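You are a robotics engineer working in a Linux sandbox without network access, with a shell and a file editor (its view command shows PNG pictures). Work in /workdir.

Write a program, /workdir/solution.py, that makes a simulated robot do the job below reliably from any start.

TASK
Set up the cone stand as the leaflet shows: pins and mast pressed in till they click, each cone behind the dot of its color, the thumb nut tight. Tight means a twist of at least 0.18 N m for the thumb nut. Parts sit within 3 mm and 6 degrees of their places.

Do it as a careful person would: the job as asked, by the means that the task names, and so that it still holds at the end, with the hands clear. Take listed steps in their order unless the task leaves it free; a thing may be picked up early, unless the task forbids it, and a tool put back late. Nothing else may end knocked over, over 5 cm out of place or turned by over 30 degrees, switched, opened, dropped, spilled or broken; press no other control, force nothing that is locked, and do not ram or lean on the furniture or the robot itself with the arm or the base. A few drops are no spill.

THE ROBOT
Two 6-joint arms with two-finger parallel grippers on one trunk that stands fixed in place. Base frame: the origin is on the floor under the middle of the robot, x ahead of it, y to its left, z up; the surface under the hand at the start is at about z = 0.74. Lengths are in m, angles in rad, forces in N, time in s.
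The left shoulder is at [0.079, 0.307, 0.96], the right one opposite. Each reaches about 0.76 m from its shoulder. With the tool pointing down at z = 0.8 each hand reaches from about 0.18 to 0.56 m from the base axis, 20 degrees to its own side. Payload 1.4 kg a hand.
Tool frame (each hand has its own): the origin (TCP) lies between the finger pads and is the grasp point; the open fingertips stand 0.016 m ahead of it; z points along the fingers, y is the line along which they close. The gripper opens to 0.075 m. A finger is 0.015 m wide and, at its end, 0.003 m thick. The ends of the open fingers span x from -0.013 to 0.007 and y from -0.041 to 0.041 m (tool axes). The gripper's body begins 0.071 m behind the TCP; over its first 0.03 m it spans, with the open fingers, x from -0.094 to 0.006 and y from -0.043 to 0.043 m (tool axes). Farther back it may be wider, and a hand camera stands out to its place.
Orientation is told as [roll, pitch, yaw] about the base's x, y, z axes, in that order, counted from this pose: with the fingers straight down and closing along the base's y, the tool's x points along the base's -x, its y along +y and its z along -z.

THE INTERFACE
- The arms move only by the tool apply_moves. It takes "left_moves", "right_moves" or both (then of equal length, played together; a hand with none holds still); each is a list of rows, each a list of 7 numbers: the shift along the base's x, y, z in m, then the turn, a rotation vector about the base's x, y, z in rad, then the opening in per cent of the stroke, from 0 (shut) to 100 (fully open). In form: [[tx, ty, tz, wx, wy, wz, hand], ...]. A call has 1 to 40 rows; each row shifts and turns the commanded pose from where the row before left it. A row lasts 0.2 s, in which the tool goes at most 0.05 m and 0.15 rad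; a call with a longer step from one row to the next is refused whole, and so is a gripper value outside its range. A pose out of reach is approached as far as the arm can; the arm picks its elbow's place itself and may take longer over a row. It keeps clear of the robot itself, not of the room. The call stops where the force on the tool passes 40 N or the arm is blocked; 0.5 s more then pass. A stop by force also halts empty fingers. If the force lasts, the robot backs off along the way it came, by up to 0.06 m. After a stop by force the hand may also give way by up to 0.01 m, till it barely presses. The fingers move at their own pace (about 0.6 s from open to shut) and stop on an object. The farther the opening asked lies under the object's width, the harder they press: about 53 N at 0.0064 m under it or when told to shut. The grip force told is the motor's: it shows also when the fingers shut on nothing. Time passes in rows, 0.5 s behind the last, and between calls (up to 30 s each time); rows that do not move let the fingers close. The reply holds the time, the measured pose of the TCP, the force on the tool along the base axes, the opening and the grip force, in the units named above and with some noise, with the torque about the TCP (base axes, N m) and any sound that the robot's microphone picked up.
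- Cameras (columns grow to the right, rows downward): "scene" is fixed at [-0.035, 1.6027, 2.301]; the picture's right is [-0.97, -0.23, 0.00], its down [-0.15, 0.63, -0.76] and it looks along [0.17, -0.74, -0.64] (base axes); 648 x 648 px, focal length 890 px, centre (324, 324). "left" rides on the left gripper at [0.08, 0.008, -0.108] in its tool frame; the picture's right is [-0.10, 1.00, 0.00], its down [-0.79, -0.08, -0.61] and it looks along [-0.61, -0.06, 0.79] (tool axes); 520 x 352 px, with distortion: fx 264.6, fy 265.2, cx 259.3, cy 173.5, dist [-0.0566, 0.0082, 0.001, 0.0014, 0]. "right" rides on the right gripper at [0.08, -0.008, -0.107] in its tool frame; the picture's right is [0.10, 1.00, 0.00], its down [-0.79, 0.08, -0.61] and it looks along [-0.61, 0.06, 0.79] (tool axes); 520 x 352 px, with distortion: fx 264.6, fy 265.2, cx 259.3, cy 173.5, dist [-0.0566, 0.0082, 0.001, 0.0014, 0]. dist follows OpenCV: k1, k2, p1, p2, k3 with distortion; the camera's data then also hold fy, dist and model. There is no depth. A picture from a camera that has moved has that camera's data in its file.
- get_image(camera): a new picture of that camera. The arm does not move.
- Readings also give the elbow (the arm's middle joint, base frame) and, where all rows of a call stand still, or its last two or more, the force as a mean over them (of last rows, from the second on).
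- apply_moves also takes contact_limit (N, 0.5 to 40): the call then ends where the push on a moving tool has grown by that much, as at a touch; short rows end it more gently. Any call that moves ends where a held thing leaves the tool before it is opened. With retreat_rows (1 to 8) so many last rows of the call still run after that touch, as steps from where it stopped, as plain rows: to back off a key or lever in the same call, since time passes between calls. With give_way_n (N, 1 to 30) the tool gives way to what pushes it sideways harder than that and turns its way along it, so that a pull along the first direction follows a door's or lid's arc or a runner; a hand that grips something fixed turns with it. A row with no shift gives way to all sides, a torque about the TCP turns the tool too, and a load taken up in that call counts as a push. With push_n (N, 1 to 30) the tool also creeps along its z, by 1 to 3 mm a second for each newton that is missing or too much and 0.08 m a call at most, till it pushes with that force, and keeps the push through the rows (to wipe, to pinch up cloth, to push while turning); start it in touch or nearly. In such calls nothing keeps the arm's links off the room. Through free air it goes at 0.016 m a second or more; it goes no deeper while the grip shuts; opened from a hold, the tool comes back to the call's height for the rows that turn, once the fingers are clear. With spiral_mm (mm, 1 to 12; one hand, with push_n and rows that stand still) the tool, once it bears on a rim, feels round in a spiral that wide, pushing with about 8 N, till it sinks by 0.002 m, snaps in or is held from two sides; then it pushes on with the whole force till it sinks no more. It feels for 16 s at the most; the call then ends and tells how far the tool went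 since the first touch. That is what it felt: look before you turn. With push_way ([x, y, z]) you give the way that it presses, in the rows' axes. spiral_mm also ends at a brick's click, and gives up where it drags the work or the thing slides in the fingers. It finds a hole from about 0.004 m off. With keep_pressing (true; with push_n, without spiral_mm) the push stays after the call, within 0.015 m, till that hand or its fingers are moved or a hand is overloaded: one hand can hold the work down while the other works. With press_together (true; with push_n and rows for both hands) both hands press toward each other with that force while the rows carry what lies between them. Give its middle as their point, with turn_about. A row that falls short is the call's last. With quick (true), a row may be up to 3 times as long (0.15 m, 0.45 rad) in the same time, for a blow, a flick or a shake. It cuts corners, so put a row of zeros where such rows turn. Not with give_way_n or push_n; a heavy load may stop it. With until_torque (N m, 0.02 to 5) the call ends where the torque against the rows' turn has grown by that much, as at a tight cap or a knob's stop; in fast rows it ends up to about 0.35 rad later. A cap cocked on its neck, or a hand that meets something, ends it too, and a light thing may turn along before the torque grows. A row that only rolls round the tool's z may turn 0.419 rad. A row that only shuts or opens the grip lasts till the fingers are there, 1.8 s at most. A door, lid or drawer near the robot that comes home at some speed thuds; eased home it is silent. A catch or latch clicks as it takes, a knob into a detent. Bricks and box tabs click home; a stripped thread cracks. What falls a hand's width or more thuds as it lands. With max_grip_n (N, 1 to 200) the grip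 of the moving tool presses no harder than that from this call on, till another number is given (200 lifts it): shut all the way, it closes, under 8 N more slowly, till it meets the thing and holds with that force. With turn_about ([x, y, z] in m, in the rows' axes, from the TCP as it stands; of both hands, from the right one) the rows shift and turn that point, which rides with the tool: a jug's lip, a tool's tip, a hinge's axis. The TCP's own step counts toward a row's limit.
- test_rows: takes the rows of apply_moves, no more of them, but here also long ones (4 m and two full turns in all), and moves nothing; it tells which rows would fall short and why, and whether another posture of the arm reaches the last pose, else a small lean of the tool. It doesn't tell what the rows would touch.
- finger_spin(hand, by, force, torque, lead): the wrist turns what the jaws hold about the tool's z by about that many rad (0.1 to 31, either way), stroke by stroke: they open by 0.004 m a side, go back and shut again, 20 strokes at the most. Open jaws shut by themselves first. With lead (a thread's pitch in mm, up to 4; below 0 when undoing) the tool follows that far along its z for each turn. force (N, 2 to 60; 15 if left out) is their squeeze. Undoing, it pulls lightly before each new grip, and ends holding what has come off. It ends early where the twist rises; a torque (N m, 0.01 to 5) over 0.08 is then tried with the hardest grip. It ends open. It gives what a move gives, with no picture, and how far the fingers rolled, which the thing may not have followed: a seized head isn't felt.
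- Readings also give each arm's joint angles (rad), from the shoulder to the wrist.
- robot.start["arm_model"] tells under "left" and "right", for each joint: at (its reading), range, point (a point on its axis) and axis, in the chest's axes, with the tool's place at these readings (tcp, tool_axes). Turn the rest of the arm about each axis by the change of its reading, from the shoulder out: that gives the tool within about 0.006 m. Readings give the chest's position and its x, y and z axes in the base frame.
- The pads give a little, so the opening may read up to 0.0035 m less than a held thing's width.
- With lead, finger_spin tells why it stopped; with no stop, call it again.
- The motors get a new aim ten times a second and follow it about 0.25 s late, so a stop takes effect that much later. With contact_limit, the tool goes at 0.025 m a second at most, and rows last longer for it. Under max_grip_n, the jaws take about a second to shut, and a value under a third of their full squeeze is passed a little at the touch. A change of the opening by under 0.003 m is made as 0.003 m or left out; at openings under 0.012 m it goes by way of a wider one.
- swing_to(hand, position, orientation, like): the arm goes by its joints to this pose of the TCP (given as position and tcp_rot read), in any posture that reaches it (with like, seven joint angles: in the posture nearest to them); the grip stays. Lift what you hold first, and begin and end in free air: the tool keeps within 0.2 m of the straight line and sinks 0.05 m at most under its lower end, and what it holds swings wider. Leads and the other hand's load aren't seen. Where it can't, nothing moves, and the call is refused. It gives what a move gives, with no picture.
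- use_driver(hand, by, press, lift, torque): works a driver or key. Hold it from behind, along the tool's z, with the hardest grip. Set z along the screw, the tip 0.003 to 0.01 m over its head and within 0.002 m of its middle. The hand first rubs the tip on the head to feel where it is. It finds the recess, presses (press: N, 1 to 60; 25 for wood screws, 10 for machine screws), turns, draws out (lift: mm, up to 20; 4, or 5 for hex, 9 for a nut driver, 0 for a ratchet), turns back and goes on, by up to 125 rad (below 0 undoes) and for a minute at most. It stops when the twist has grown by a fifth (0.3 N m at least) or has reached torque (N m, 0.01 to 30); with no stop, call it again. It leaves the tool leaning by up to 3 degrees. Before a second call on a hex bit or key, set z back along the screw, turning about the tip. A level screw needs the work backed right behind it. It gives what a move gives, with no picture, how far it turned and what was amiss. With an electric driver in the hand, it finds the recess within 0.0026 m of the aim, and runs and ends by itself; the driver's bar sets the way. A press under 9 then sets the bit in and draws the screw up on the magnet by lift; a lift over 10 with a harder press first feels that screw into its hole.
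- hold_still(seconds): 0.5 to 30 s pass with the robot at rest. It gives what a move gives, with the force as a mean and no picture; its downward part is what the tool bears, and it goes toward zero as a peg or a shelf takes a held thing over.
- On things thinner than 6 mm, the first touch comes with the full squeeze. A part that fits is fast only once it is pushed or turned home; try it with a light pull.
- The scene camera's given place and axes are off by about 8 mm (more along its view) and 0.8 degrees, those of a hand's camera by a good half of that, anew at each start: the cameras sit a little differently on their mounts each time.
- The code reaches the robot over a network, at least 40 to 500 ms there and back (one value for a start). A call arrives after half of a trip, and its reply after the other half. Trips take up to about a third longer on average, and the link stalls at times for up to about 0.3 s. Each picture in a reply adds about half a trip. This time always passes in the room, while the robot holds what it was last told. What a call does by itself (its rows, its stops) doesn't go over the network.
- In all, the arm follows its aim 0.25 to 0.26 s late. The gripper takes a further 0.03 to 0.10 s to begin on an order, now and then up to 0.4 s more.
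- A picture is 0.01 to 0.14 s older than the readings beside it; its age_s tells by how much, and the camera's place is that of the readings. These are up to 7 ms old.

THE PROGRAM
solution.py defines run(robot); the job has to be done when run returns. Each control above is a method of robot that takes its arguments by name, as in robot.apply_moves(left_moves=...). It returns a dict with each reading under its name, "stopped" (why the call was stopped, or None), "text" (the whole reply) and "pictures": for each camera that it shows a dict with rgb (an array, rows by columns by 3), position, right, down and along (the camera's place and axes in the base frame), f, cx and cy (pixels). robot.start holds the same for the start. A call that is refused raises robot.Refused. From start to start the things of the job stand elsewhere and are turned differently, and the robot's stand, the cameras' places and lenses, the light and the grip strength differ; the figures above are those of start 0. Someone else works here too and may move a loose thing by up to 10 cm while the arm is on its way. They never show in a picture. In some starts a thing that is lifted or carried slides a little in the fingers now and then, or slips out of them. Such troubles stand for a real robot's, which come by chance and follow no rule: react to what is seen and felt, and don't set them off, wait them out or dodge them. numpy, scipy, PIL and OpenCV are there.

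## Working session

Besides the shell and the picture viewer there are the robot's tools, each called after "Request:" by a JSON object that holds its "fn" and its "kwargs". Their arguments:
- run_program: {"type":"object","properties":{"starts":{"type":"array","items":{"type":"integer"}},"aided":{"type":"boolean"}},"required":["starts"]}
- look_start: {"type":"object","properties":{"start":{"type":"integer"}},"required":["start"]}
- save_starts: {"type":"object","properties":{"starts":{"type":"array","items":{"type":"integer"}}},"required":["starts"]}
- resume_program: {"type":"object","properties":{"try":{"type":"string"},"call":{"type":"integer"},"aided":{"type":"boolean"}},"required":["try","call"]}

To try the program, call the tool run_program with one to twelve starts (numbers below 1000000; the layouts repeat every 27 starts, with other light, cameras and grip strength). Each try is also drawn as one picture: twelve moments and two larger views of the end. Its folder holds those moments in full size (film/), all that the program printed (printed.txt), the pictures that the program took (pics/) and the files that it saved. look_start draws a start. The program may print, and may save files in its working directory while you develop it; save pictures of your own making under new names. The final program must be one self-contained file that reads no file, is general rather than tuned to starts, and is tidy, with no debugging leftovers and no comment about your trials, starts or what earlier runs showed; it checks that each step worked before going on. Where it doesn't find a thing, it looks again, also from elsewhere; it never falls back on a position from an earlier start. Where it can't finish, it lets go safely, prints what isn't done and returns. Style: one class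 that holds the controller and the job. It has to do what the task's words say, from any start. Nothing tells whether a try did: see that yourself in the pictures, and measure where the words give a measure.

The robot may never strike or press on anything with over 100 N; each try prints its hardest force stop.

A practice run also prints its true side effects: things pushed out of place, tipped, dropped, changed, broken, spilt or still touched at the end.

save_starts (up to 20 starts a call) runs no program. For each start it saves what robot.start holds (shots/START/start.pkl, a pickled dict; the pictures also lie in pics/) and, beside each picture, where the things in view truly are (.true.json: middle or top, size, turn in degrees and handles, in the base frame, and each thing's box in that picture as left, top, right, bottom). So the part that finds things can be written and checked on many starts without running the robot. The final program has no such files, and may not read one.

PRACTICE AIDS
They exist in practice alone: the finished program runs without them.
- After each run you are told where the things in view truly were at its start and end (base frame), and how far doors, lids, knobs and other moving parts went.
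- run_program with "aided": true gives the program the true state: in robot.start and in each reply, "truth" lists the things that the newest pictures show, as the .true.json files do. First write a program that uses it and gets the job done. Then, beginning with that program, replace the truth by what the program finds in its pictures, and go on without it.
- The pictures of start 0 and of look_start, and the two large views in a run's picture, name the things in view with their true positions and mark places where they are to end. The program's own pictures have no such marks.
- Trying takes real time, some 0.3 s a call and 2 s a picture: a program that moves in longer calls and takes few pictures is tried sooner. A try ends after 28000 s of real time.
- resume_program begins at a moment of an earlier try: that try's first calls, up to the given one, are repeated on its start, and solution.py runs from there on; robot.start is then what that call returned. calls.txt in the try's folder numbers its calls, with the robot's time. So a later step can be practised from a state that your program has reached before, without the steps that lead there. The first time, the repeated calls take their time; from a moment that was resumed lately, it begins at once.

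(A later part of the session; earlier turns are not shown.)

```bash
cd /workdir && cat dev.py; cat t78.py; sed -n 1,140p src/c_parts.py
```

```text
import pickle, time, traceback, os, sys
np.set_printoptions(precision=1, suppress=True, linewidth=250)
RESUME = {}; STOP = None; LIMIT = 2800; MAX_TROUBLES = 10
class Logged:
    def __init__(s, robot): s.r = robot; s.start = robot.start; s.Refused = robot.Refused; s.n = 0; s.first = 0; s.truth = robot.start.get('truth'); s.t = 0; s.calls = []; s.out = open('log.txt', 'w', buffering=1)
    def say(s, *a): print(f'[{s.n} t{s.t:.0f}]', *a, file=s.out)
    def __getattr__(s, name):
        def call(**k):
            s.n += 1
            if s.t > LIMIT: raise Stop
            r = getattr(s.r, name)(**k)
            if r.get('truth'): s.truth = r['truth']
            s.t = r.get('time_s', s.t)
            extra = [l for l in r['text'].split('\n') if l and not l.startswith(('time_s', 'left_', 'right_', 'chest', 'stops so far')) and 'joints allow' not in l]
            if extra and name != 'get_image': s.say('   >>', ' | '.join(extra)[:300])
            s.calls.append((s.n, name, {a: b for a, b in r.items() if a.startswith(('left_', 'right_', 'time'))}))
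            return r
        return call
def show(f): return 'None' if f is None else f'{place_of(f)*1000} yaw {heading(f)/DEG:.1f} tilt {tilt_of(f)/DEG:.1f}'
KINDS = {'spool pin': 'pin', 'square mast': 'mast', 'cone holder': 'holder', 'thread guide bar': 'bar', 'thumb nut': 'nut'}
class Stop(BaseException): pass
class Dev(ConeStand):
    def __init__(s, robot):
        s.shots = []; s.jpegs = []; s.tag = ''; s.resumed = False; s.troubles = []; s.count = 0; s.bt = None
        if len(robot.start.get('pictures', ())) == 3: super().__init__(Logged(robot))
        else:
            s.robot = Logged(robot); t = round(robot.start['time_s'], 1)
            path = min(RESUME, key=lambda p: abs(s.load(p)['time'] - t)); s.__dict__.update(s.load(path)); s.robot.n = s.robot.first = s.calls; s.resumed = True
    def load(s, path):
        class U(pickle.Unpickler):
            def find_class(u, m, n): return Part if n == 'Part' else super().find_class(m, n)
        return U(open(path, 'rb')).load()
    def note(s, *a): s.robot.say(*a)
    def state_copy(s): return [dict(kind=p.kind, colour=p.colour, frame=p.frame, seat=p.seat, parent=p.parent and s.parts.index(p.parent), hand=p.hand and p.hand.name, grip=p.grip, hold=p.hold, doubt=p.doubt, done=p.done, place=next((k for k, q in enumerate(s.places) if q is p.place), None)) for p in s.parts]
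    def look(s, hand):
        shot = super().look(hand); o = s.other(hand)
        s.shots.append(dict(n=s.robot.n, file=s.robot.n + 1 - s.robot.first, tag=sys._getframe(1).f_code.co_name + ' ' + s.tag, hand=hand.name, q=hand.q, opening=hand.opening, state=s.state.copy(), mount=hand.mount, mounts=[h.mount for h in s.hands], camera=shot.camera,
            tool=s.tool(hand), other=s.tool(o), oq=o.q, oo=o.opening, f=shot.focal, c=shot.centre, lens=shot.lens, truth=s.robot.truth, parts=s.state_copy(), cream=hand.cream))
        s.jpegs.append(cv2.imencode('.jpg', shot.rgb[..., ::-1], [cv2.IMWRITE_JPEG_QUALITY, 96, cv2.IMWRITE_JPEG_SAMPLING_FACTOR, cv2.IMWRITE_JPEG_SAMPLING_FACTOR_444])[1])
        b = [t for t in s.robot.truth or () if 'stand base' in t['name']]
        if b: s.bt = shift(*b[0]['centre'][:2], TABLE) @ spin((b[0]['yaw'] + 90) * DEG)
        return shot
    def error(s, part):
        if not s.robot.truth or s.bt is None or part.frame is None: return ''
        mid = carry(s.bt @ inverse(s.base.frame) @ part.frame, UP * SHAPES[part.kind][-1][-1] * MM / 2)
        c = [t for t in s.robot.truth if ('cone' if t['name'].endswith('thread cone') else KINDS.get(t['name'])) == part.kind]
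        if not c: return ''
        t = min(c, key=lambda t: norm(mid - t['centre']))
        return f"ERR {(mid - t['centre']) * 1000} tilt {tilt_of(part.frame)/DEG:.1f}/{t['tilt']}"
    def survey(s):
        if s.resumed: return
        s.tag = 'survey'; super().survey(); s.note('base', show(s.base.frame), s.colours)
        for p in s.parts: s.note(' ', p.kind, p.colour or '', show(p.frame))
    def persist(s, step, *a):
        if s.places: s.count += 1; s.checkpoint(f'{s.count:02d}_' + (s.unfitted()[0].kind if s.unfitted() else 'end'))
        if STOP and STOP(s, a): raise Stop
        def logged(*a):
            try: return step(*a)
            except Exception as e:
                s.note('TROUBLE', repr(e), [f'{f.name}:{f.lineno}' for f in traceback.extract_tb(e.__traceback__)][1:]); s.troubles.append(e)
                if len(s.troubles) >= MAX_TROUBLES: raise Stop
                raise
        return super().persist(logged, *a)
    def recover(s):
        s.note('recover'); s.tag = 'recover'
        try: super().recover()
        except Exception as e:
            s.note('TROUBLE', repr(e), [f'{f.name}:{f.lineno}' for f in traceback.extract_tb(e.__traceback__)][1:]); raise
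    def grasp(s, plan):
        s.tag = plan.part.kind; w = plan.way
        s.note('GRASP', plan.part.kind, plan.part.colour or '', plan.hand.name, f'az {w.azimuth/DEG:.0f} lean {w.lean/DEG:.0f} follow {w.follow} roll {w.roll/DEG:.0f} past {w.past*1000:.0f} ease {plan.ease:.2f}', show(plan.part.frame))
        g = super().grasp(plan); s.note(f'  shut {plan.hand.opening*1000:.1f}'); return g
    def fit_resting(s, part, shots, reach):
        fit = super().fit_resting(part, shots, reach)
        if s.tag != 'survey' and sys._getframe(1).f_code.co_name != 'confirm':
            s.note('  fit', sys._getframe(2).f_code.co_name, part.kind, fit and f'{fit.share:.2f} d {(place_of(fit.frame) - place_of(part.frame)) * 1000} z {fit.frame[2,3]*1000:.1f} tilt {tilt_of(fit.frame)/DEG:.1f}')
        return fit
    def deliver(s, part, place):
        s.note('DELIVER', part.kind, place.parent and place.parent.kind, show(place_frame(place))); s.place = place; super().deliver(part, place)
    def scrub(s, part, goal, force):
        super().scrub(part, goal, force); f = s.tool(part.hand) @ part.grip
        s.note(f'  press scrub {force:.1f} at', (place_of(f) - place_of(place_frame(s.place))) * 1000, 'rot', gap(goal @ part.grip, f)[3:] / DEG)
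    def measure(s, part, place=None, lookouts=(), most=1):
        super().measure(part, place, lookouts, most)
        if place: s.note('    at', gap(place_frame(s.place), part.frame)[:3] * 1000, s.error(part))
    def press(s, part, goal, forces, wiggle=0.0, quick=False):
        hand = part.hand
        try: return super().press(part, goal, forces, wiggle, quick)
        finally:
            f = s.tool(hand) @ part.grip; g = gap(goal @ part.grip, f)
            s.note(f'  press {max(forces):.0f} w{wiggle:.1f} aim {((goal @ part.grip)[2,3] - place_frame(s.place)[2,3])*1000:.1f} at', (place_of(f) - place_of(place_frame(s.place))) * 1000, 'rot', g[3:] / DEG, 'F', hand.force)
    def lookouts(s, part, place, seated):
        o = super().lookouts(part, place, seated); w = s.other(part.hand)
        s.note('  lookouts', [(place_of(t @ w.mount) - carry(place_frame(place), UP * place.entry)) * 1000 for t in o[0]], round(o[1], 2)); return o
    def confirm(s, part, hand):
        super().confirm(part, hand); s.note('  placed', part.done, s.error(part))
    def refit(s, part):
        s.note('REFIT', part.kind); s.place = part.place; super().refit(part)
    def softness(s, *a):
        v = super().softness(*a)
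        if sys._getframe(1).f_code.co_name == 'press_home': s.note(f'  softness {v*1000:.1f}')
        return v
    def pull_base(s, goal):
        s.note('PULL', show(s.base.frame), '->', show(goal)); super().pull_base(goal); s.note('  base', show(s.base.frame))
    def checkpoint(s, name):
        s.calls = s.robot.n; s.time = s.robot.t
        d = {k: v for k, v in s.__dict__.items() if k not in ('robot', 'shots', 'resumed', 'jpegs')}; samples = [h.sample for h in s.hands]
        for h in s.hands: h.sample = Record(camera=h.sample.camera, hidden=h.sample.hidden, focal=h.sample.focal, centre=h.sample.centre, lens=h.sample.lens)
        open(f'cp_{name}.pkl', 'wb').write(dumps(d)); s.note('checkpoint', name, 'call', s.robot.n, f'cpu {time.process_time():.0f}')
    def save(s):
        pickle.dump(dict(shots=s.shots, calls=s.robot.calls), open('log.pkl', 'wb'))
        for k in range(0, len(s.jpegs), 200): pickle.dump(s.jpegs[k:k + 200], open(f'jpegs{k // 200}.pkl', 'wb'))
import types
sys.modules['partmod'] = types.ModuleType('partmod'); sys.modules['partmod'].Part = Part; Part.__module__ = 'partmod'
dumps = pickle.dumps
def run(robot):
    s = Dev(robot)
    try: s.run()
    except Stop: pass
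    except Exception as e: print('CRASH', repr(e)); s.note('CRASH', traceback.format_exc())
    finally: s.save()
from t77 import *
for D in RUNS[:12:3]:
    Q=np.array([[*o['q'][1:4],weight_torques(o['q'])[0],(o['q'][1]+o['q'][2]+o['q'][3]-math.pi)/-DEG] for o in D if o['kind']=='base' and o['hand']=='left'])
    print(np.percentile(Q,[0,10,50,90,100],axis=0).round(2).T.tolist())

# ------------------------------------------------------------------------------------ parts
# A part's frame lies in the middle of its underside, with z up; the bar runs along its y.

# The stacked convex pieces of each kind: half x, half y, lower and upper radius, low, high (mm).
SHAPES = {'pin': [(0, 0, 4, 4, 0, 12), (0, 0, 6, 6, 12, 79), (0, 0, 6, 4, 79, 82)],
          'mast': [(6, 6, 0, 0, 0, 169), (0, 0, 2.8, 2.8, 169, 190)],
          'holder': [(0, 0, 26.5, 26.5, 0, 3.7), (0, 0, 21.2, 17.6, 3.7, 30)],
          'cone': [(0, 0, 27.3, 20.4, 9, 75), (0, 0, 14.3, 14.3, 75, 86)],
          'bar': [(11, 122, 0, 0, 0, 16)],
          'nut': [(0, 0, 11.8, 11.8, 0, 15)],
          'rack': [(15, 115, 0, 0, 0, 16)],
          'block': [(20, 20, 0, 0, 0, 30)],
          'base': [(66, 146, 0, 0, 0, 21)],
          'socket': [(15, 15, 0, 0, 0, 24)]}
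# Circles on a kind's top: y, radius (mm) and shade.
RINGS = {'pin': [(0, 4, -1)], 'holder': [(0, 6.7, 1)], 'cone': [(0, 11.9, 1)], 'nut': [(0, 3.5, 1), (0, 11.85, 0)],
         'bar': [(y, 5, -1) for y in (-108, -36, 36, 108)] + [(0, 3.3, 1)],
         'rack': [(y, 4.4, 1) for y in (-90, -30, 30, 90)]}
SHADES = {'holder': 1, 'nut': 1}
SUNK = {('pin', 'rack'): 11.9, ('pin', 'base'): 11.9, ('mast', 'rack'): 30, ('mast', 'base'): 24}
RACK_SEATS = {'pin': [shift(0, y, 0.004) for y in (0.09, 0.03, -0.03, -0.09)], 'mast': [shift(0.08, 0.03)]}


def piece_corners(half_x, half_y, lower, upper, low, high):
    count = 32 if lower else 4
    angles = (np.arange(count) + 0.5) * 2 * math.pi / count
    out = np.c_[np.cos(angles), np.sin(angles)]
    return np.vstack([np.c_[np.sign(out) * (half_x, half_y) + radius * out, np.full(count, z)]
                      for radius, z in ((lower, low), (upper, high))]) * MM


def creases(piece, eye, spacing):
    """The edges between two faces of a box that both show well from an eye."""
    middle, half = piece.mean(0), np.ptp(piece, axis=0) / 2
    corner, beyond = middle + np.sign(eye - middle) * half, abs(eye - middle) - half
    rows = []
    for along, one, two in ((0, 1, 2), (1, 0, 2), (2, 0, 1)):
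        if min(beyond[one] * half[two], beyond[two] * half[one]) > 0.75 * spacing * norm(corner - eye):
            end = corner - 2 * (corner - middle) * np.eye(3)[along]
            rows.append(line(corner, end, int(norm(np.cross(end - corner, unit(corner + end - 2 * eye))) / spacing)))
    return rows


def silhouette(kind):
    """The outline of a kind as seen from an eye: its rings, and its pieces' rims and creases."""
    pieces = [piece_corners(*piece) for piece in SHAPES[kind]]
    if kind == 'nut':    # it is wider between its chamfers
        pieces = [np.vstack(pieces + [piece_corners(0, 0, 12.6, 12.6, 1.2, 13.8)])]
    top = SHAPES[kind][-1][-1] * MM

    def outline(eye):
        ahead = unit(UP * top / 2 - eye)
        across = unit(np.cross(ahead, (0.123, 0.456, 0.789)))
        spacing = norm(UP * top / 2 - eye) / 130

        def flat(points):
            return (points - eye) @ np.c_[np.cross(ahead, across), across] / np.maximum(
                (points - eye) @ ahead, 1e-3)[:, None]

        rims = [piece[cv2.convexHull(np.float32(100 * flat(piece)), returnPoints=False)[:, 0]]
                for piece in pieces]
        rings = [(np.array([0, y * MM, top]), radius * MM, shade) for y, radius, shade in RINGS.get(kind, ())
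                 if eye[2] - top > 0.15 * norm(eye)]
        rows = [arc(centre, radius, int(5 * radius / spacing) + 1, shade) for centre, radius, shade in rings]
        rows += [row for piece in pieces if len(piece) == 8 for row in creases(piece, eye, spacing)]
        for rim in rims:
            edges = np.roll(rim, -1, 0) - rim
            lengths = norm(np.cross(edges, unit(rim - eye)))
            ends = np.cumsum(lengths)
            at = np.arange(spacing / 2, ends[-1], spacing)
            index = np.searchsorted(ends, at)
            points = rim[index] + edges[index] * (1 - (ends[index] - at) / lengths[index])[:, None]
            free = np.minimum(ends[index] - at, at - ends[index] + lengths[index]) > (
                0.5 * spacing * (len(rim) < 9))
            for centre, radius, _ in rings:
                free &= norm(points - centre) > 1.05 * radius
            for other in rims:
                if other is not rim:
                    walls = unit(np.cross(other - eye, np.roll(other, -1, 0) - eye))
                    free &= ((points - eye) @ walls.T).max(1) > 0.4 * spacing
            rows.append(np.c_[points, unit(edges[index]), np.full(len(at), SHADES.get(kind, 0))][free])
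        return np.vstack(rows)

    return outline


def filling(kind):
    """Balls (x, y, z, radius) that fill a kind."""
    balls = []
    for half_x, half_y, radius, _, low, high in SHAPES[kind]:
        size = min(half_x + radius, (high - low) / 2, 12)
        inner = piece_corners(max(half_x - size, 0), 0, max(radius - size, 1e-3), 0, 0, 0)[:32:4] / MM
        balls += [(x, y + along, z, size) for x, y, _ in np.unique(inner.round(1) + 0.0, axis=0)
                  for along in np.linspace(-1, 1, 1 + half_y // 10) * max(half_y - size, 0)
                  for z in np.linspace(low + size, high - size, max(1, int((high - low) / size / 1.5)))]
    return np.array(balls) * MM


OUTLINES = {kind: silhouette(kind) for kind in SHAPES}
HULLS = {kind: np.vstack([piece_corners(*piece) for piece in SHAPES[kind]]) for kind in SHAPES}
BALLS = {kind: filling(kind) for kind in SHAPES}


class Part:
    """A thing of the job.  It lies loose, sits in a parent or is held by a hand."""

    def __init__(self, kind, colour=None, parent=None, seat=None):
        self.kind, self.colour, self.done = kind, colour, False
        self.frame, self.last = None, (0.4, 0.0, TABLE)    # no frame: it is lost
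        self.parent, self.seat = parent, seat              # seat: its pose in the parent's frame
        self.place, self.moves, self.refits = None, 0, 0   # place: the one that it has gone into
        self.hand, self.grip = None, None                  # grip: its pose in the tool's frame
        self.hold, self.doubt = None, None                 # the grip without the arm's error, its covariance
        self.holds, self.origin = [], None                 # the first grip, squared and not; the tool's pose then

    @property
    def middle(self):
        return carry(self.frame, UP * MIDDLES.get(self.kind, 0) * MM)

    @property
    def fallen(self):
        """Whether it is a pin, the mast or a cone that has fallen over."""
        return self.kind in FALLEN and lies(self.frame)

    @property
    def overturned(self):
        """Whether it is the bar, lying on its edge."""
        return self.kind == 'bar' and lies(self.frame)

    @property
    def roll(self):
        """The turn about its own y that would bring it upright."""
        return math.atan2(self.frame[2, 0], self.frame[2, 2])

    @property
    def stance(self):
        """The frame, in its own, that it is taken by; for an overturned bar, that of an upright one in its stead."""
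        return self.rolled(math.copysign(90 * DEG, self.roll)) @ shift(z=3 * MM) if self.overturned else np.eye(4)
```

```bash
cd /workdir && sed -n 140,235p src/c_parts.py; grep -n "def true_tool" -B32 -A32 src/a_geo.py; cat t74.py; cat t73.py; cat ed.py; cat lg.sh
```

```text
    @property
    def wide(self):
        """How far the fingers open for it; less for a fallen rod, which may lie close to something."""
        return GRIPS[self.kind].wide - 0.012 * (self.fallen and self.kind in RACK_SEATS)

    def rolled(self, angle):
        """A turn about its own y through its middle: it rolls the bar over, and swaps a fallen part's ends."""
        middle = shift(z=MIDDLES.get(self.kind, 0) * MM)
        return middle @ about_y(angle) @ inverse(middle)


def outline_of(part, sunk=None):
    """A part's outline without what is sunk in its parent."""
    sunk = SUNK.get((part.kind, part.parent and part.parent.kind), -1) * MM if sunk is None else sunk
    return lambda eye: (lambda rows: rows[rows[:, 2] >= sunk])(OUTLINES[part.kind](eye))


def balls_at(frame, balls):
    return np.c_[carry(frame, balls[:, :3]), balls[:, 3]]


def blocks_of(part):
    if lies(part.frame):
        return [block(shift(x, y), 0, 0, radius, z - radius, z + radius)
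                for x, y, z, radius in balls_at(part.frame, BALLS[part.kind])]
    blocks = []
    for half_x, half_y, radius, _, low, high in np.array(SHAPES[part.kind]) * MM:
        middle = part.frame @ shift(z=(low + high) / 2)
        rise = (high - low) / 2 + abs(middle[2, :2]) @ (half_x + radius, half_y + radius)
        blocks.append(block(middle, half_x, half_y, radius, middle[2, 3] - rise, middle[2, 3] + rise))
    return blocks


# ---------------------------------------------------------------------------------- finding

# Against the base's cream: log of red and of blue over green, tolerance, least and most green.
TINTS = {'dark': (-0.04, 0.12, 0.2, 0.0, 0.42), 'wood': (0.27, -0.12, 0.18, 0.1, 0.62),
         'teal': (-0.75, 0.1, 0.35, 0.2, 1.2), 'yellow': (0.24, -1.15, 0.55, 0.2, 1.0),
         'green': (-0.67, -0.44, 0.33, 0.15, 0.9), 'red': (1.15, 0.1, 0.6, 0.05, 0.6),
         'blue': (-0.58, 0.6, 0.33, 0.1, 0.7), 'steel': (-0.03, 0.095, 0.055, 0.42, 3.0)}
# For each kind: its tint, and the height, half x, half y and radius of its middle section (mm).
SECTIONS = {'holder': ('dark', 14, 0, 0, 20), 'nut': ('dark', 11, 0, 0, 11), 'cone': (None, 35, 0, 0, 22),
            'bar': ('teal', 15, 9, 120, 0), 'rack': ('wood', 16, 13, 113, 0)}
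# The same for the kinds that can fall over, as they lie along y; how far up them that middle is; and their poses then.
FALLEN_SECTIONS = {'cone': (None, 24, 20, 30, 3), 'pin': ('steel', 6, 4, 38, 0), 'mast': ('steel', 6, 4, 82, 0)}
MIDDLES = {'cone': 42, 'pin': 45.5, 'mast': 84.5, 'bar': 8}
FALLEN = {kind: shift(z=FALLEN_SECTIONS[kind][1] * MM) @ about_x(-tilt * DEG) @ shift(z=-MIDDLES[kind] * MM)
          for kind, tilt in (('cone', 95.5), ('pin', 90), ('mast', 90))}
# The bar on its edge, and tipped from there so far that it falls upright.
ON_EDGE, TIPPED = (shift(z=height * MM) @ about_y(angle * DEG) @ shift(z=-MIDDLES['bar'] * MM)
                   for height, angle in ((11, 90), (16, 38)))
TRAY_HALF, CELL = 0.13, 0.004
CELLS = np.stack(np.meshgrid(np.arange(0.1, 0.86, CELL), np.arange(-0.76, 0.76, CELL), indexing='ij'), -1)


def square(size):
    return np.ones((size, size), np.uint8)


def tint_mask(shot, tint):
    red, blue, tolerance, least, most = TINTS[tint]
    r, g, b = np.moveaxis((shot.smooth + 1) / shot.hand.cream, 2, 0)
    near = np.hypot(np.log(r / g) - red, np.log(b / g) - blue) < tolerance
    return np.float32(near & (g > least) & (g < most))


def best_patches(layer, half_x, half_y, radius, yaws, count):
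    """Level poses, best first, where a map of the cells shows a rounded rectangle."""
    def outside(points, yaw):
        return norm(np.maximum(abs(points @ spin(yaw)[:2, :2]) - (half_x, half_y), 0)) - radius

    size, scores = int((math.hypot(half_x, half_y) + radius) / CELL) + 6, []
    for yaw in yaws:
        out = outside(np.moveaxis(np.mgrid[-size:size + 1, -size:size + 1], 0, 2) * CELL, yaw)
        inside, around = out <= 0, (out > 2 * CELL) & (out < 5 * CELL)
        scores.append(cv2.filter2D(np.float32(layer), -1, inside / inside.sum() - 0.6 * around / around.sum()))
    best, frames = np.max(scores, 0), []
    while len(frames) < count and best.max() > 0.25:
        i, j = np.unravel_index(best.argmax(), best.shape)
        frames.append(shift(*CELLS[i, j]) @ spin(yaws[np.argmax([s[i, j] for s in scores])]))
        best[outside(CELLS - CELLS[i, j], heading(frames[-1])) < (half_x + radius) / 2] = 0
    return frames


def tint_map(views, heights, tint):
    """For each cell, the share of the views that show a tint at its height."""
    points, votes, sights = np.dstack([CELLS, heights]), 0, 0
    for shot, hidden in views:
        pixels = project(shot, points)
        weight = in_view(shot, pixels, hidden) / norm(points - place_of(shot.camera)) ** 2
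        votes, sights = votes + weight * sample(tint_mask(shot, tint), pixels), sights + weight
    return np.float32(votes / (sights + 0.3))


def likely_places(views, ground, allowed, tint, section):
185-    q3 = bend + math.atan2(FOREARM[1], FOREARM[0])
186-    return np.array([side * swing, q2, q3, pitch - q2 - q3 + math.pi / 2,
187-                     math.pi / 2 - side * math.asin(max(-1.0, min(1.0, m[1, 0]))),
188-                     side * math.atan2(-m[1, 2], m[1, 1])])
189-
190-
191-def joint_room(q):
192-    """How far the joints are from their ends and the elbow from being stretched."""
193-    if q is None:
194-        return -1.0
195-    return min((q - JOINT_LOW).min(), (JOINT_HIGH - q).min(), (q[2] - 0.4) / 3)
196-
197-
198-def lead_for(side, q, point, force):
199-    """How far the command must lead the soft joints for them to put a force on a point."""
200-    _, places, axes = forward(side, q)
201-    return (np.cross(point - places, force) * axes).sum(1) / JOINT_STIFFNESS
202-
203-
204-def weight_torques(q):
205-    """Rough torque of the arm's own weight on the shoulder, elbow and wrist."""
206-    fore = q[1] + q[2] - math.pi / 2
207-    wrist = 1.6 * math.cos(fore + q[3])
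208-    elbow = wrist + 4.5 * math.cos(fore - 0.24)
209-    return np.array([elbow + 7.6 * math.sin(q[1]), elbow, wrist])
210-
211-
212-def joint_errors(errors, q):
213-    """True minus read joint angles."""
214-    return errors[:6] + np.r_[0, errors[6:9] * weight_torques(q), 0, 0]
215-
216-
217:def true_tool(side, errors, q):
218-    return pose(errors[15:]) @ forward(side, q + joint_errors(errors, q))[0] @ nudge(errors[9:15])
219-
220-
221-def arm_doubt(side):
222-    """The covariance of an arm's errors, given that straight ahead they move the TCP by little."""
223-    tool = hand_pose(shoulder(side) + (0.3, 0, -0.08), 0, 0)
224-    q = backward(side, tool)
225-    slopes = np.array([place_of(true_tool(side, 1e-5 * axis, q) - tool) for axis in np.eye(18)]) / 1e-5
226-    return np.linalg.inv(spread(*1 / ARM_ERRORS) + slopes @ slopes.T / (3 * MM) ** 2)
227-
228-
229-def read_joints(side, errors, tool):
230-    """The joint readings at which the tool truly has this pose, or None."""
231-    true = backward(side, pose(-errors[15:]) @ tool @ inverse(nudge(errors[9:15])))
232-    if true is None:
233-        return None
234-    return true - joint_errors(errors, true - errors[:6])
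235-
236-
237-# -------------------------------------------------------------------------------- clearance
238-
239-FINGER_BALLS = 24
240-
241-
242-@functools.lru_cache(64)
243-def hand_balls(opening):
244-    """Balls (x, y, z, radius) in the tool frame that fill the fingers, gripper and camera."""
245-    finger = [(4, 1.5, 13, 3), (-4, 1.5, 13, 3), (3, 3, 0, 4), (-12, 3, 0, 4), (2, 5, -15, 6),
246-              (-25, 5, -15, 6), (-2, 9, -35, 10), (-22, 9, -35, 10), (-40, 7, -35, 8),
247-              (-6, 14, -58, 15), (-32, 14, -58, 15), (-58, 12, -58, 14)]
248-    balls = [(x, s * (y + opening / MM / 2), z, r) for x, y, z, r in finger for s in (-1, 1)]
249-    balls += [(x, y, -85, 20) for x in (-12, -44, -76) for y in (-28, 0, 28)]
import re,glob,numpy as np,math
rows=[]
for f in sorted(glob.glob('runs/034_*/log.txt')+glob.glob('runs/04*/log.txt')):
    g=None;k=0
    for l in open(f):
        m=re.search(r'GRASP (\w+) (\w*) +(left|right) az (\S+) lean (\S+) .*?\[ *(\S+) +(\S+) +(\S+?) *\] yaw',l)
        if m: g=m.groups();k=0;continue
        m=re.search(r'fit sight (holder|cone) (\S+) d \[ *(\S+) +(\S+) +(\S+?) *\] z (\S+) tilt (\S+)',l)
        if m and g:
            k+=1
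            if k==2 and float(m[2])>.85 and float(m[7])<2.5:
                x,y,z0=map(float,g[5:8]);z=float(m[6]);ground=748 if m[1]=='cone' else (740 if z0<744.5 else 748)
                r=math.hypot(x-60,y-(300 if g[2]=='left' else -300))
                rows.append((r,z-ground,float(g[4]),g[2]=='left',m[1]=='cone'))
R=np.array(rows)
for lo in range(150,700,50):
    s=R[(R[:,0]>=lo)&(R[:,0]<lo+50)]
    if len(s): print(lo,len(s),'median %.1f sd %.1f'%(np.median(s[:,1]),s[:,1].std()),'lean',np.median(s[:,2]),'cones',s[:,4].mean().round(1))
import pickle,types,sys
class Part: pass
sys.modules['partmod']=types.ModuleType('partmod');sys.modules['partmod'].Part=Part
E=[];S=[]
for d in sorted(glob.glob('runs/04*')):
    c=pickle.load(open(sorted(glob.glob(d+'/cp_*'))[-1],'rb'));E+=[c['state'][:18],c['state'][18:36]];S+=[np.sqrt(np.diag(c['doubt']))[:18]]
np.set_printoptions(precision=1,suppress=True,linewidth=200);E=np.array(E)*1000
print('mean L',E[::2].mean(0));print('mean R',E[1::2].mean(0));print('sd    ',E.std(0));print('post  ',np.mean(S,0)*1000)
from off import *
np.set_printoptions(precision=1)
for run in sorted(os.path.basename(d) for d in glob.glob('runs/'+sys.argv[1])):
    L=load(run)['shots'];rows=[]
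    for r in L:
        if not r['path']: continue
        j=json.load(open(r['path'][:-3]+'json'));cam=ConeStand.given_camera(j);side=1 if r['hand']=='right' else -1
        rows.append((r,inverse(forward(side,r['q'])[0])@cam,j['age_s'],cam))
    out=[]
    for hand in('left','right'):
        R=[x for x in rows if x[0]['hand']==hand]
        if not R: continue
        ref=R[0][1];G=np.array([gap(ref,x[1]) for x in R]);med=np.median(G,0)
        for x,g in zip(R,G):
            d=x[3][:3,:3]@(g-med)[:3]
            if norm(d)>float(sys.argv[2])*MM: out.append(f"   {x[0]['n']} {hand} {x[0]['tag']} d {d*1000} rot {(g-med)[3:]/DEG} age {x[2]} q3 {x[0]['q'][2]:.2f}")
        print(run,hand,len(R),'median dev',np.median(norm((G-med)[:,:3]))*1000)
    print('\n'.join(out))
import re
def sub(path, old, new):
    t=open(path).read(); assert t.count(old)==1, (t.count(old), old[:60]); open(path,'w').write(t.replace(old,new))
def method(path, name, new):
    """replace a def (method or function) up to the next def/comment at the same indentation"""
    t=open(path).read(); m=re.search(r'^( *)(@staticmethod\n *)?def '+name+r'\(', t, re.M); ind=m.group(1)
    e=re.compile(r'\n\n+(?= {0,%d}\S)'%len(ind)).search(t, m.end()); end=e.start() if e else len(t.rstrip('\n'))
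    if not new: end=e.end()
    open(path,'w').write(t[:m.start()]+new.strip('\n')+t[end:])
A,B,C,D,E_,F,G=['src/'+n+'.py' for n in 'a_geo b_vis c_parts d_ctl e_see f_plan g_job'.split()]
lg () 
{ 
    awk -v a=$2 -v b=$3 '{n=substr($1,2)+0} n>=a&&n<=b' runs/$1/log.txt | grep -v -e stroke | cut -c1-${4:-190}
}
```

```bash
cd /workdir && sed -n 335,395p src/c_parts.py; . ./lg.sh; lg 042_start339 400 620 200
```

```text
    """How a kind is held.

    The pads' middle lies at a height on it and ahead of the TCP; the fingers open wide, close to
    its width and lift it (all in mm).  The first of the leans is the best.  The hand may face along
    the azimuths in its frame, and it fits its place at the turns (all in degrees).
    """
    return Record(height=height * MM, ahead=ahead * MM, width=width * MM, wide=wide * MM, lift=lift * MM,
                  force=force, weight=weight, leans=leans, azimuths=azimuths, turns=turns or azimuths)


GRIPS = {'pin': grip_spec(62, 0, 11.5, 38, 24, 60, 0.1, (25, 18, 32, 38, 44, 50)),
         'holder': grip_spec(27, 0, 39, 54, 25, 30, 0.15, (12, 3, 20, 28, 35, 41, 46)),
         'cone': grip_spec(66, 0, 45, 66, 25, 20, 0.3, (15, 5, 23, 30, 36, 42, 48)),
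         'mast': grip_spec(140, 0, 11.5, 38, 44, 60, 0.55, (18, 10, 25, 31, 37, 43, 49), range(0, 360, 90)),
         'bar': grip_spec(12, 9, 22, 36, 30, 40, 0.3, (15, 5, 23, 30, 35, 40, 44), (90, 270), (0, 180)),
         'nut': grip_spec(11.5, 9, 25, 42, 30, 28, 0.05, (20, 12, 26, 32, 38, 44)),
         'socket': grip_spec(17, 4, 30, 56, 0, 50, 0.0, (20, 10, 28, 35, 41, 47), (0,))}
# Further grips, good only for fetching a part from where it is hard to reach: the lean (degrees), and how
# far past the part's middle the pads lie (mm).
BACKWARD = [(lean, 0) for lean in (-10, -18, -26, -34)]
FETCHING = {'holder': BACKWARD + [(50, 0), (54, 0), (50, -5), (54, -5), (46, -9), (50, -9), (54, -9)],
            'cone': BACKWARD + [(54, 0), (54, -9), (62, -9)],
            'bar': [(-8, 0), *itertools.product((-8, 5, 20, 35), (-90, -45, 45, 90))], 'nut': BACKWARD + [(48, 0)]}
# Leans against a fallen part's own axis: those that it can be stood up with, and those good only for fetching it.
RIGHTING, LEVEL = (56, 50, 62, 68, -44, -50, -56), (75, 90, 105, 120, 135, -65, -80, -95, -110, -125)
HOVER = 0.012
# Where a part is tried, one after the other, against where it should fit: x, y and yaw on a widening spiral.
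PECKS = [np.array([0.6 * MM * k ** 0.5 * math.cos(2.4 * k), 0.6 * MM * k ** 0.5 * math.sin(2.4 * k),
                   2.5 * DEG * math.sin(1.1 * k)]) for k in (0, 0, *range(19))]


def plain_grip(part, lean, past=0):
    """A part's pose in the frame of a tool that holds it with a lean (degrees), past its middle (mm)."""
    spec = GRIPS[part.kind]
    return inverse(part.stance @ spin(spec.azimuths[0] * DEG) @ hand_pose((past * MM, 0, spec.height), 0, lean * DEG)
                   @ shift(z=-spec.ahead))


def between_pads(part, grip):
    """A part's pose in the tool's frame after the closing pads have squared and centred it."""
    height, grip = shift(z=GRIPS[part.kind].height), grip @ part.stance
    point, up = carry(grip, place_of(height)) * (1, 0, 1), unit(grip[:3, 2] * (1, 0, 1))
    across = unit(np.cross(up, grip[:3, 0]))
    if SHAPES[part.kind][0][0]:
        across = max((0, 1, 0), (0, -1, 0), np.cross(up, (0, 1, 0)), np.cross(up, (0, -1, 0)), key=across.dot)
    return pose(point, np.c_[np.cross(across, up), across, up]) @ inverse(part.stance @ height)


def new_place(kind, parent, seat, entry=0, free=0, deep=0, lookouts=0, slack=3, colour=None):
    """Where a part goes: a seat in its parent's frame, or in the robot's for no parent.

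    Counted from its seat up, the part first meets its counterpart at entry, stops sliding freely at
    free, and is safely in below deep.  The other hand watches from so many lookouts while it is
    lined up to within the slack (all in mm).
    """
    return Record(kind=kind, parent=parent, seat=seat, entry=entry * MM, free=free * MM, deep=deep * MM,
                  lookouts=lookouts, slack=slack * MM, colour=colour)


def place_frame(place):
    return place.seat if place.parent is None else place.parent.frame @ place.seat
[403 t730] confirm mast [0.75, 0.97] [-0.5  0.5 -2.5  0.1  0.2 -4.4]
[403 t730]   placed False 
[403 t730] checkpoint 09_holder call 403 cpu 131
[403 t730] GRASP holder  left az 105 lean 50 follow 1 roll -9 past 0 ease 0.18 [722.7 257.2 738.5] yaw -89.8 tilt 2.3
[407 t748]   fit sight holder 0.99 d [18.9 -5.8 -3.1] z 735.5 tilt 1.6
[407 t748] TROUBLE RuntimeError('there is no room to take the holder that way') ['fit_next:2520', 'take:2125', 'hold:2114', 'grasp:2669', 'grasp:2089', 'sight:2165']
[407 t748] recover
[415 t761] GRASP holder  left az 105 lean 50 follow 1 roll -24 past 0 ease 0.05 [741.6 251.3 735.5] yaw -88.7 tilt 1.6
[418 t772]   fit sight holder 1.00 d [-0.2 -1.3 -0.8] z 734.7 tilt 1.3
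[420 t774]   fit sight holder 0.93 d [-1.8 -2.7 -0.6] z 734.0 tilt 1.4
[422 t776]   fit sight holder 0.35 d [ 5.2 -0.9 -1.6] z 732.4 tilt 4.0
[422 t776] TROUBLE RuntimeError('the holder is not where it was') ['fit_next:2520', 'take:2125', 'hold:2114', 'grasp:2669', 'grasp:2093', 'sight:2163']
[422 t776] recover
[435 t798]   fit find_lost holder 0.98 d [15.6 -2.8  0.5] z 740.5 tilt 1.8
[435 t798] GRASP holder  left az 60 lean 54 follow 1 roll 9 past 0 ease 0.06 [739.6 249.2 740.5] yaw -90.2 tilt 1.8
[438 t809]   fit sight holder 0.99 d [ 5.3 -5.8 -5. ] z 735.5 tilt 0.6
[438 t809] TROUBLE RuntimeError('there is no room to take the holder that way') ['fit_next:2520', 'take:2125', 'hold:2114', 'grasp:2669', 'grasp:2089', 'sight:2165']
[438 t809] recover
[446 t822] GRASP holder  left az 60 lean 50 follow 1 roll 24 past 0 ease 0.04 [745.  243.4 735.5] yaw -89.6 tilt 0.6
[449 t832]   fit sight holder 1.00 d [ 1.1  3.3 -0.5] z 735.0 tilt 0.3
[451 t834]   fit sight holder 0.95 d [-1.  -3.3 -1.5] z 733.4 tilt 0.7
[453 t836]   fit check_surroundings holder 0.16 d [-8.8 -9.2  1.4] z 734.8 tilt 2.5
[453 t836] TROUBLE RuntimeError('the holder has been moved') ['fit_next:2520', 'take:2125', 'hold:2114', 'grasp:2669', 'grasp:2093', 'sight:2156', 'check_surroundings:1716']
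[453 t836] recover
[466 t857]   fit find_lost holder 0.95 d [13.3 -2.5 -0.1] z 739.9 tilt 1.4
[466 t857] GRASP holder  left az 120 lean 46 follow 1 roll -24 past 0 ease 0.03 [741.3 249.5 739.9] yaw -90.1 tilt 1.4
[469 t869]   fit sight holder 0.98 d [ 5.1 -3.4 -4.8] z 735.1 tilt 1.1
[469 t869] TROUBLE RuntimeError('there is no room to take the holder that way') ['fit_next:2520', 'take:2125', 'hold:2114', 'grasp:2669', 'grasp:2089', 'sight:2165']
[469 t869] recover
[477 t882] GRASP holder  left az 105 lean 50 follow 1 roll -24 past 0 ease 0.01 [746.4 246.1 735.1] yaw -89.4 tilt 1.1
[480 t892]   fit sight holder 0.99 d [0.1 2.1 0.3] z 735.4 tilt 1.2
[482 t894]   fit sight holder 0.94 d [-0.5 -4.7 -1.9] z 733.5 tilt 1.3
[484 t896]   fit check_surroundings holder 0.12 d [12.9 10.   1.5] z 735.0 tilt 5.4
[484 t896] TROUBLE RuntimeError('the holder has been moved') ['fit_next:2520', 'take:2125', 'hold:2114', 'grasp:2669', 'grasp:2093', 'sight:2156', 'check_surroundings:1716']
[484 t896] recover
[497 t917]   fit find_lost holder 0.97 d [13.7 -5.4  0. ] z 740.0 tilt 1.6
[497 t917] GRASP holder  left az 60 lean 50 follow 1 roll 24 past 0 ease 0.01 [741.7 246.6 740. ] yaw -90.2 tilt 1.6
[500 t928]   fit sight holder 0.98 d [ 3.9 -2.8 -4.4] z 735.6 tilt 0.5
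[502 t930]   fit sight holder 0.96 d [ 0.4 -1.3 -1.5] z 734.1 tilt 0.8
[504 t932]   fit check_surroundings holder 0.15 d [-9.7 -9.  -0. ] z 734.1 tilt 2.5
[504 t932] TROUBLE RuntimeError('the holder has been moved') ['fit_next:2520', 'take:2125', 'hold:2114', 'grasp:2669', 'grasp:2093', 'sight:2156', 'check_surroundings:1716']
[504 t932] recover
[517 t953]   fit find_lost holder 0.96 d [14.  -4.7 -0.2] z 739.8 tilt 2.3
[517 t953] GRASP holder  left az 45 lean 50 follow 1 roll 24 past -5 ease 0.01 [742.  247.3 739.8] yaw -90.2 tilt 2.3
[520 t963]   fit sight holder 0.98 d [ 3.  -4.8 -5.4] z 734.4 tilt 1.5
[522 t966]   fit sight holder 0.94 d [ 1.2 -0.2 -0.6] z 733.9 tilt 1.3
[524 t968]   fit check_surroundings holder 0.17 d [  5.7 -14.9   1.2] z 735.0 tilt 2.9
[524 t968] TROUBLE RuntimeError('the holder has been moved') ['fit_next:2520', 'take:2125', 'hold:2114', 'grasp:2669', 'grasp:2093', 'sight:2156', 'check_surroundings:1716']
[524 t968] checkpoint 10_holder call 524 cpu 183
```

```bash
cd /workdir && cat t70.py t71.py; ls runs/042_start339 runs/042_start312 | head -60; grep -h "GRASP holder\|shut\|TROUBLE\|DELIVER holder" runs/042_start312/log.txt | cut -c1-170 | tail -32
```

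```text
from off import *
for cp in sys.argv[1:]:
    s=from_cp(cp)
    part=max((p for p in s.parts if p.kind=='holder' and not p.done),key=lambda p:p.frame[0,3]);print(cp,show(part.frame))
    FETCHING['holder']=[(l,p) for l in(41,46,50,54,58,62) for p in(0,-5,-9)]
    T=s.takings(part,True);lv=s.leaving(part,s.free_places('holder')[0])
    print(' '.join(f'{k[0][0]}{k[1]}/{k[2]}:{e:.2f}({lv(*k):.2f})' for k,(e,w) in T.items() if e>0))
from off import *
for cp in sys.argv[1:]:
    s=from_cp(cp)
    parts=[p for p in s.unfitted() if p.kind==s.unfitted()[0].kind]
    for s.least in (ROOMY,BARELY):
        plan=s.best_move(parts,s.free_places(parts[0].kind))
        if plan.ease>0:break
    w=plan.way
    print(cp,s.least,plan.part.kind,plan.hand.name,w and f'az {w.azimuth/DEG:.0f} lean {w.lean/DEG:.0f} roll {w.roll/DEG:.0f} past {w.past*1000:.0f} ease {plan.ease:.2f}',show(plan.part.frame))
runs/042_start312:
calls.txt
cp_01_pin.pkl
cp_02_pin.pkl
cp_03_pin.pkl
cp_04_pin.pkl
cp_05_pin.pkl
cp_06_holder.pkl
cp_07_holder.pkl
cp_08_holder.pkl
cp_09_holder.pkl
cp_10_holder.pkl
cp_11_holder.pkl
film
film.png
jpegs0.pkl
jpegs1.pkl
log.pkl
log.txt
pics
printed.txt
solution.py

runs/042_start339:
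calls.txt
cp_01_pin.pkl
cp_02_pin.pkl
cp_03_pin.pkl
cp_04_pin.pkl
cp_05_holder.pkl
cp_06_holder.pkl
cp_07_holder.pkl
cp_08_holder.pkl
cp_09_holder.pkl
cp_10_holder.pkl
film
film.png
jpegs0.pkl
log.pkl
log.txt
pics
printed.txt
solution.py
[166 t306]   shut 10.5
[202 t374]   shut 10.9
[244 t453]   shut 10.5
[275 t506] GRASP holder  left az 75 lean 28 follow 1 roll 0 past 0 ease 0.80 [459.3 240.3 744.9] yaw -89.8 tilt 0.4
[285 t527]   shut 38.2
[287 t528] DELIVER holder base [ 388.2 -114.8  761. ] yaw 0.8 tilt 0.0
[312 t567] GRASP holder  left az 0 lean 12 follow 1 roll 0 past 0 ease 0.94 [467.1 124.4 744.7] yaw -90.1 tilt 0.6
[318 t583] TROUBLE RuntimeError('the holder has been moved') ['fit_next:2520', 'take:2125', 'hold:2114', 'grasp:2669', 'grasp:2089', 'sight:2156', 'check_surroundings:171
[331 t606] GRASP holder  left az 75 lean 12 follow 1 roll 0 past 0 ease 0.96 [483.5 187.4 749.2] yaw -89.9 tilt 0.3
[342 t627]   shut 39.8
[344 t628] DELIVER holder base [387.4 -42.6 761. ] yaw 0.9 tilt 0.0
[363 t658] GRASP holder  left az 105 lean 12 follow 1 roll 0 past 0 ease 0.97 [501.2 466.9 741.8] yaw -89.7 tilt 0.6
[373 t678]   shut 38.2
[375 t680] DELIVER holder base [386.5  29.1 761. ] yaw 0.9 tilt 0.0
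[408 t741]   shut 11.1
[442 t813] GRASP holder  left az 105 lean 50 follow 1 roll -9 past 0 ease 0.16 [727.9 247.2 742.3] yaw -90.0 tilt 0.6
[446 t831] TROUBLE RuntimeError('there is no room to take the holder that way') ['fit_next:2520', 'take:2125', 'hold:2114', 'grasp:2669', 'grasp:2089', 'sight:2165']
[454 t845] GRASP holder  left az 60 lean 50 follow 1 roll 24 past 0 ease 0.05 [741.  250.4 736.5] yaw -90.0 tilt 1.4
[464 t864]   shut 35.0
[466 t865] DELIVER holder None [744.2 265.7 738.7] yaw -79.4 tilt 29.8
[468 t868] TROUBLE RuntimeError("a pose is out of the left arm's reach") ['fit_next:2527', 'deliver:2676', 'deliver:2177', 'insert:2232', 'line_up:2263', 'hover:2255', 's
[475 t883] DELIVER holder base [ 389.6 -186.8  761. ] yaw 0.8 tilt 0.0
[477 t897] TROUBLE RuntimeError('the holder has left the fingers') ['fit_next:2527', 'deliver:2676', 'deliver:2176', 'travel:1308', 'follow:1190', 'check_hold:2538']
[503 t948] GRASP holder  right az 30 lean 3 follow 1 roll 9 past 0 ease 0.25 [ 447.1 -113.9  760.7] yaw -90.4 tilt 4.2
[506 t964] TROUBLE RuntimeError('the holder is not where it was') ['fit_next:2520', 'take:2125', 'hold:2114', 'grasp:2669', 'grasp:2089', 'sight:2163']
[520 t990] GRASP holder  right az 15 lean 3 follow 1 roll 0 past 0 ease 0.21 [ 448.9 -114.1  761. ] yaw -89.8 tilt 6.9
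[523 t1009] TROUBLE RuntimeError('the holder is not where it was') ['fit_next:2520', 'take:2125', 'hold:2114', 'grasp:2669', 'grasp:2089', 'sight:2163']
[540 t1038] TROUBLE RuntimeError('there is no way to take the holder') ['fit_next:2520', 'take:2124']
[552 t1075] GRASP holder  right az 30 lean -10 follow 0.5 roll 0 past 0 ease 0.27 [ 452.4 -117.4  761.5] yaw -90.2 tilt 11.1
[555 t1092] TROUBLE RuntimeError('the holder is not where it was') ['fit_next:2520', 'take:2125', 'hold:2114', 'grasp:2669', 'grasp:2089', 'sight:2163']
[593 t1170] GRASP holder  right az 180 lean 35 follow 1 roll 0 past 0 ease 0.20 [ 448.2 -112.7  760.2] yaw -90.5 tilt 7.8
[597 t1192] TROUBLE RuntimeError('there is no room to take the holder that way') ['fit_next:2520', 'take:2125', 'hold:2114', 'grasp:2669', 'grasp:2089', 'sight:2165']
```

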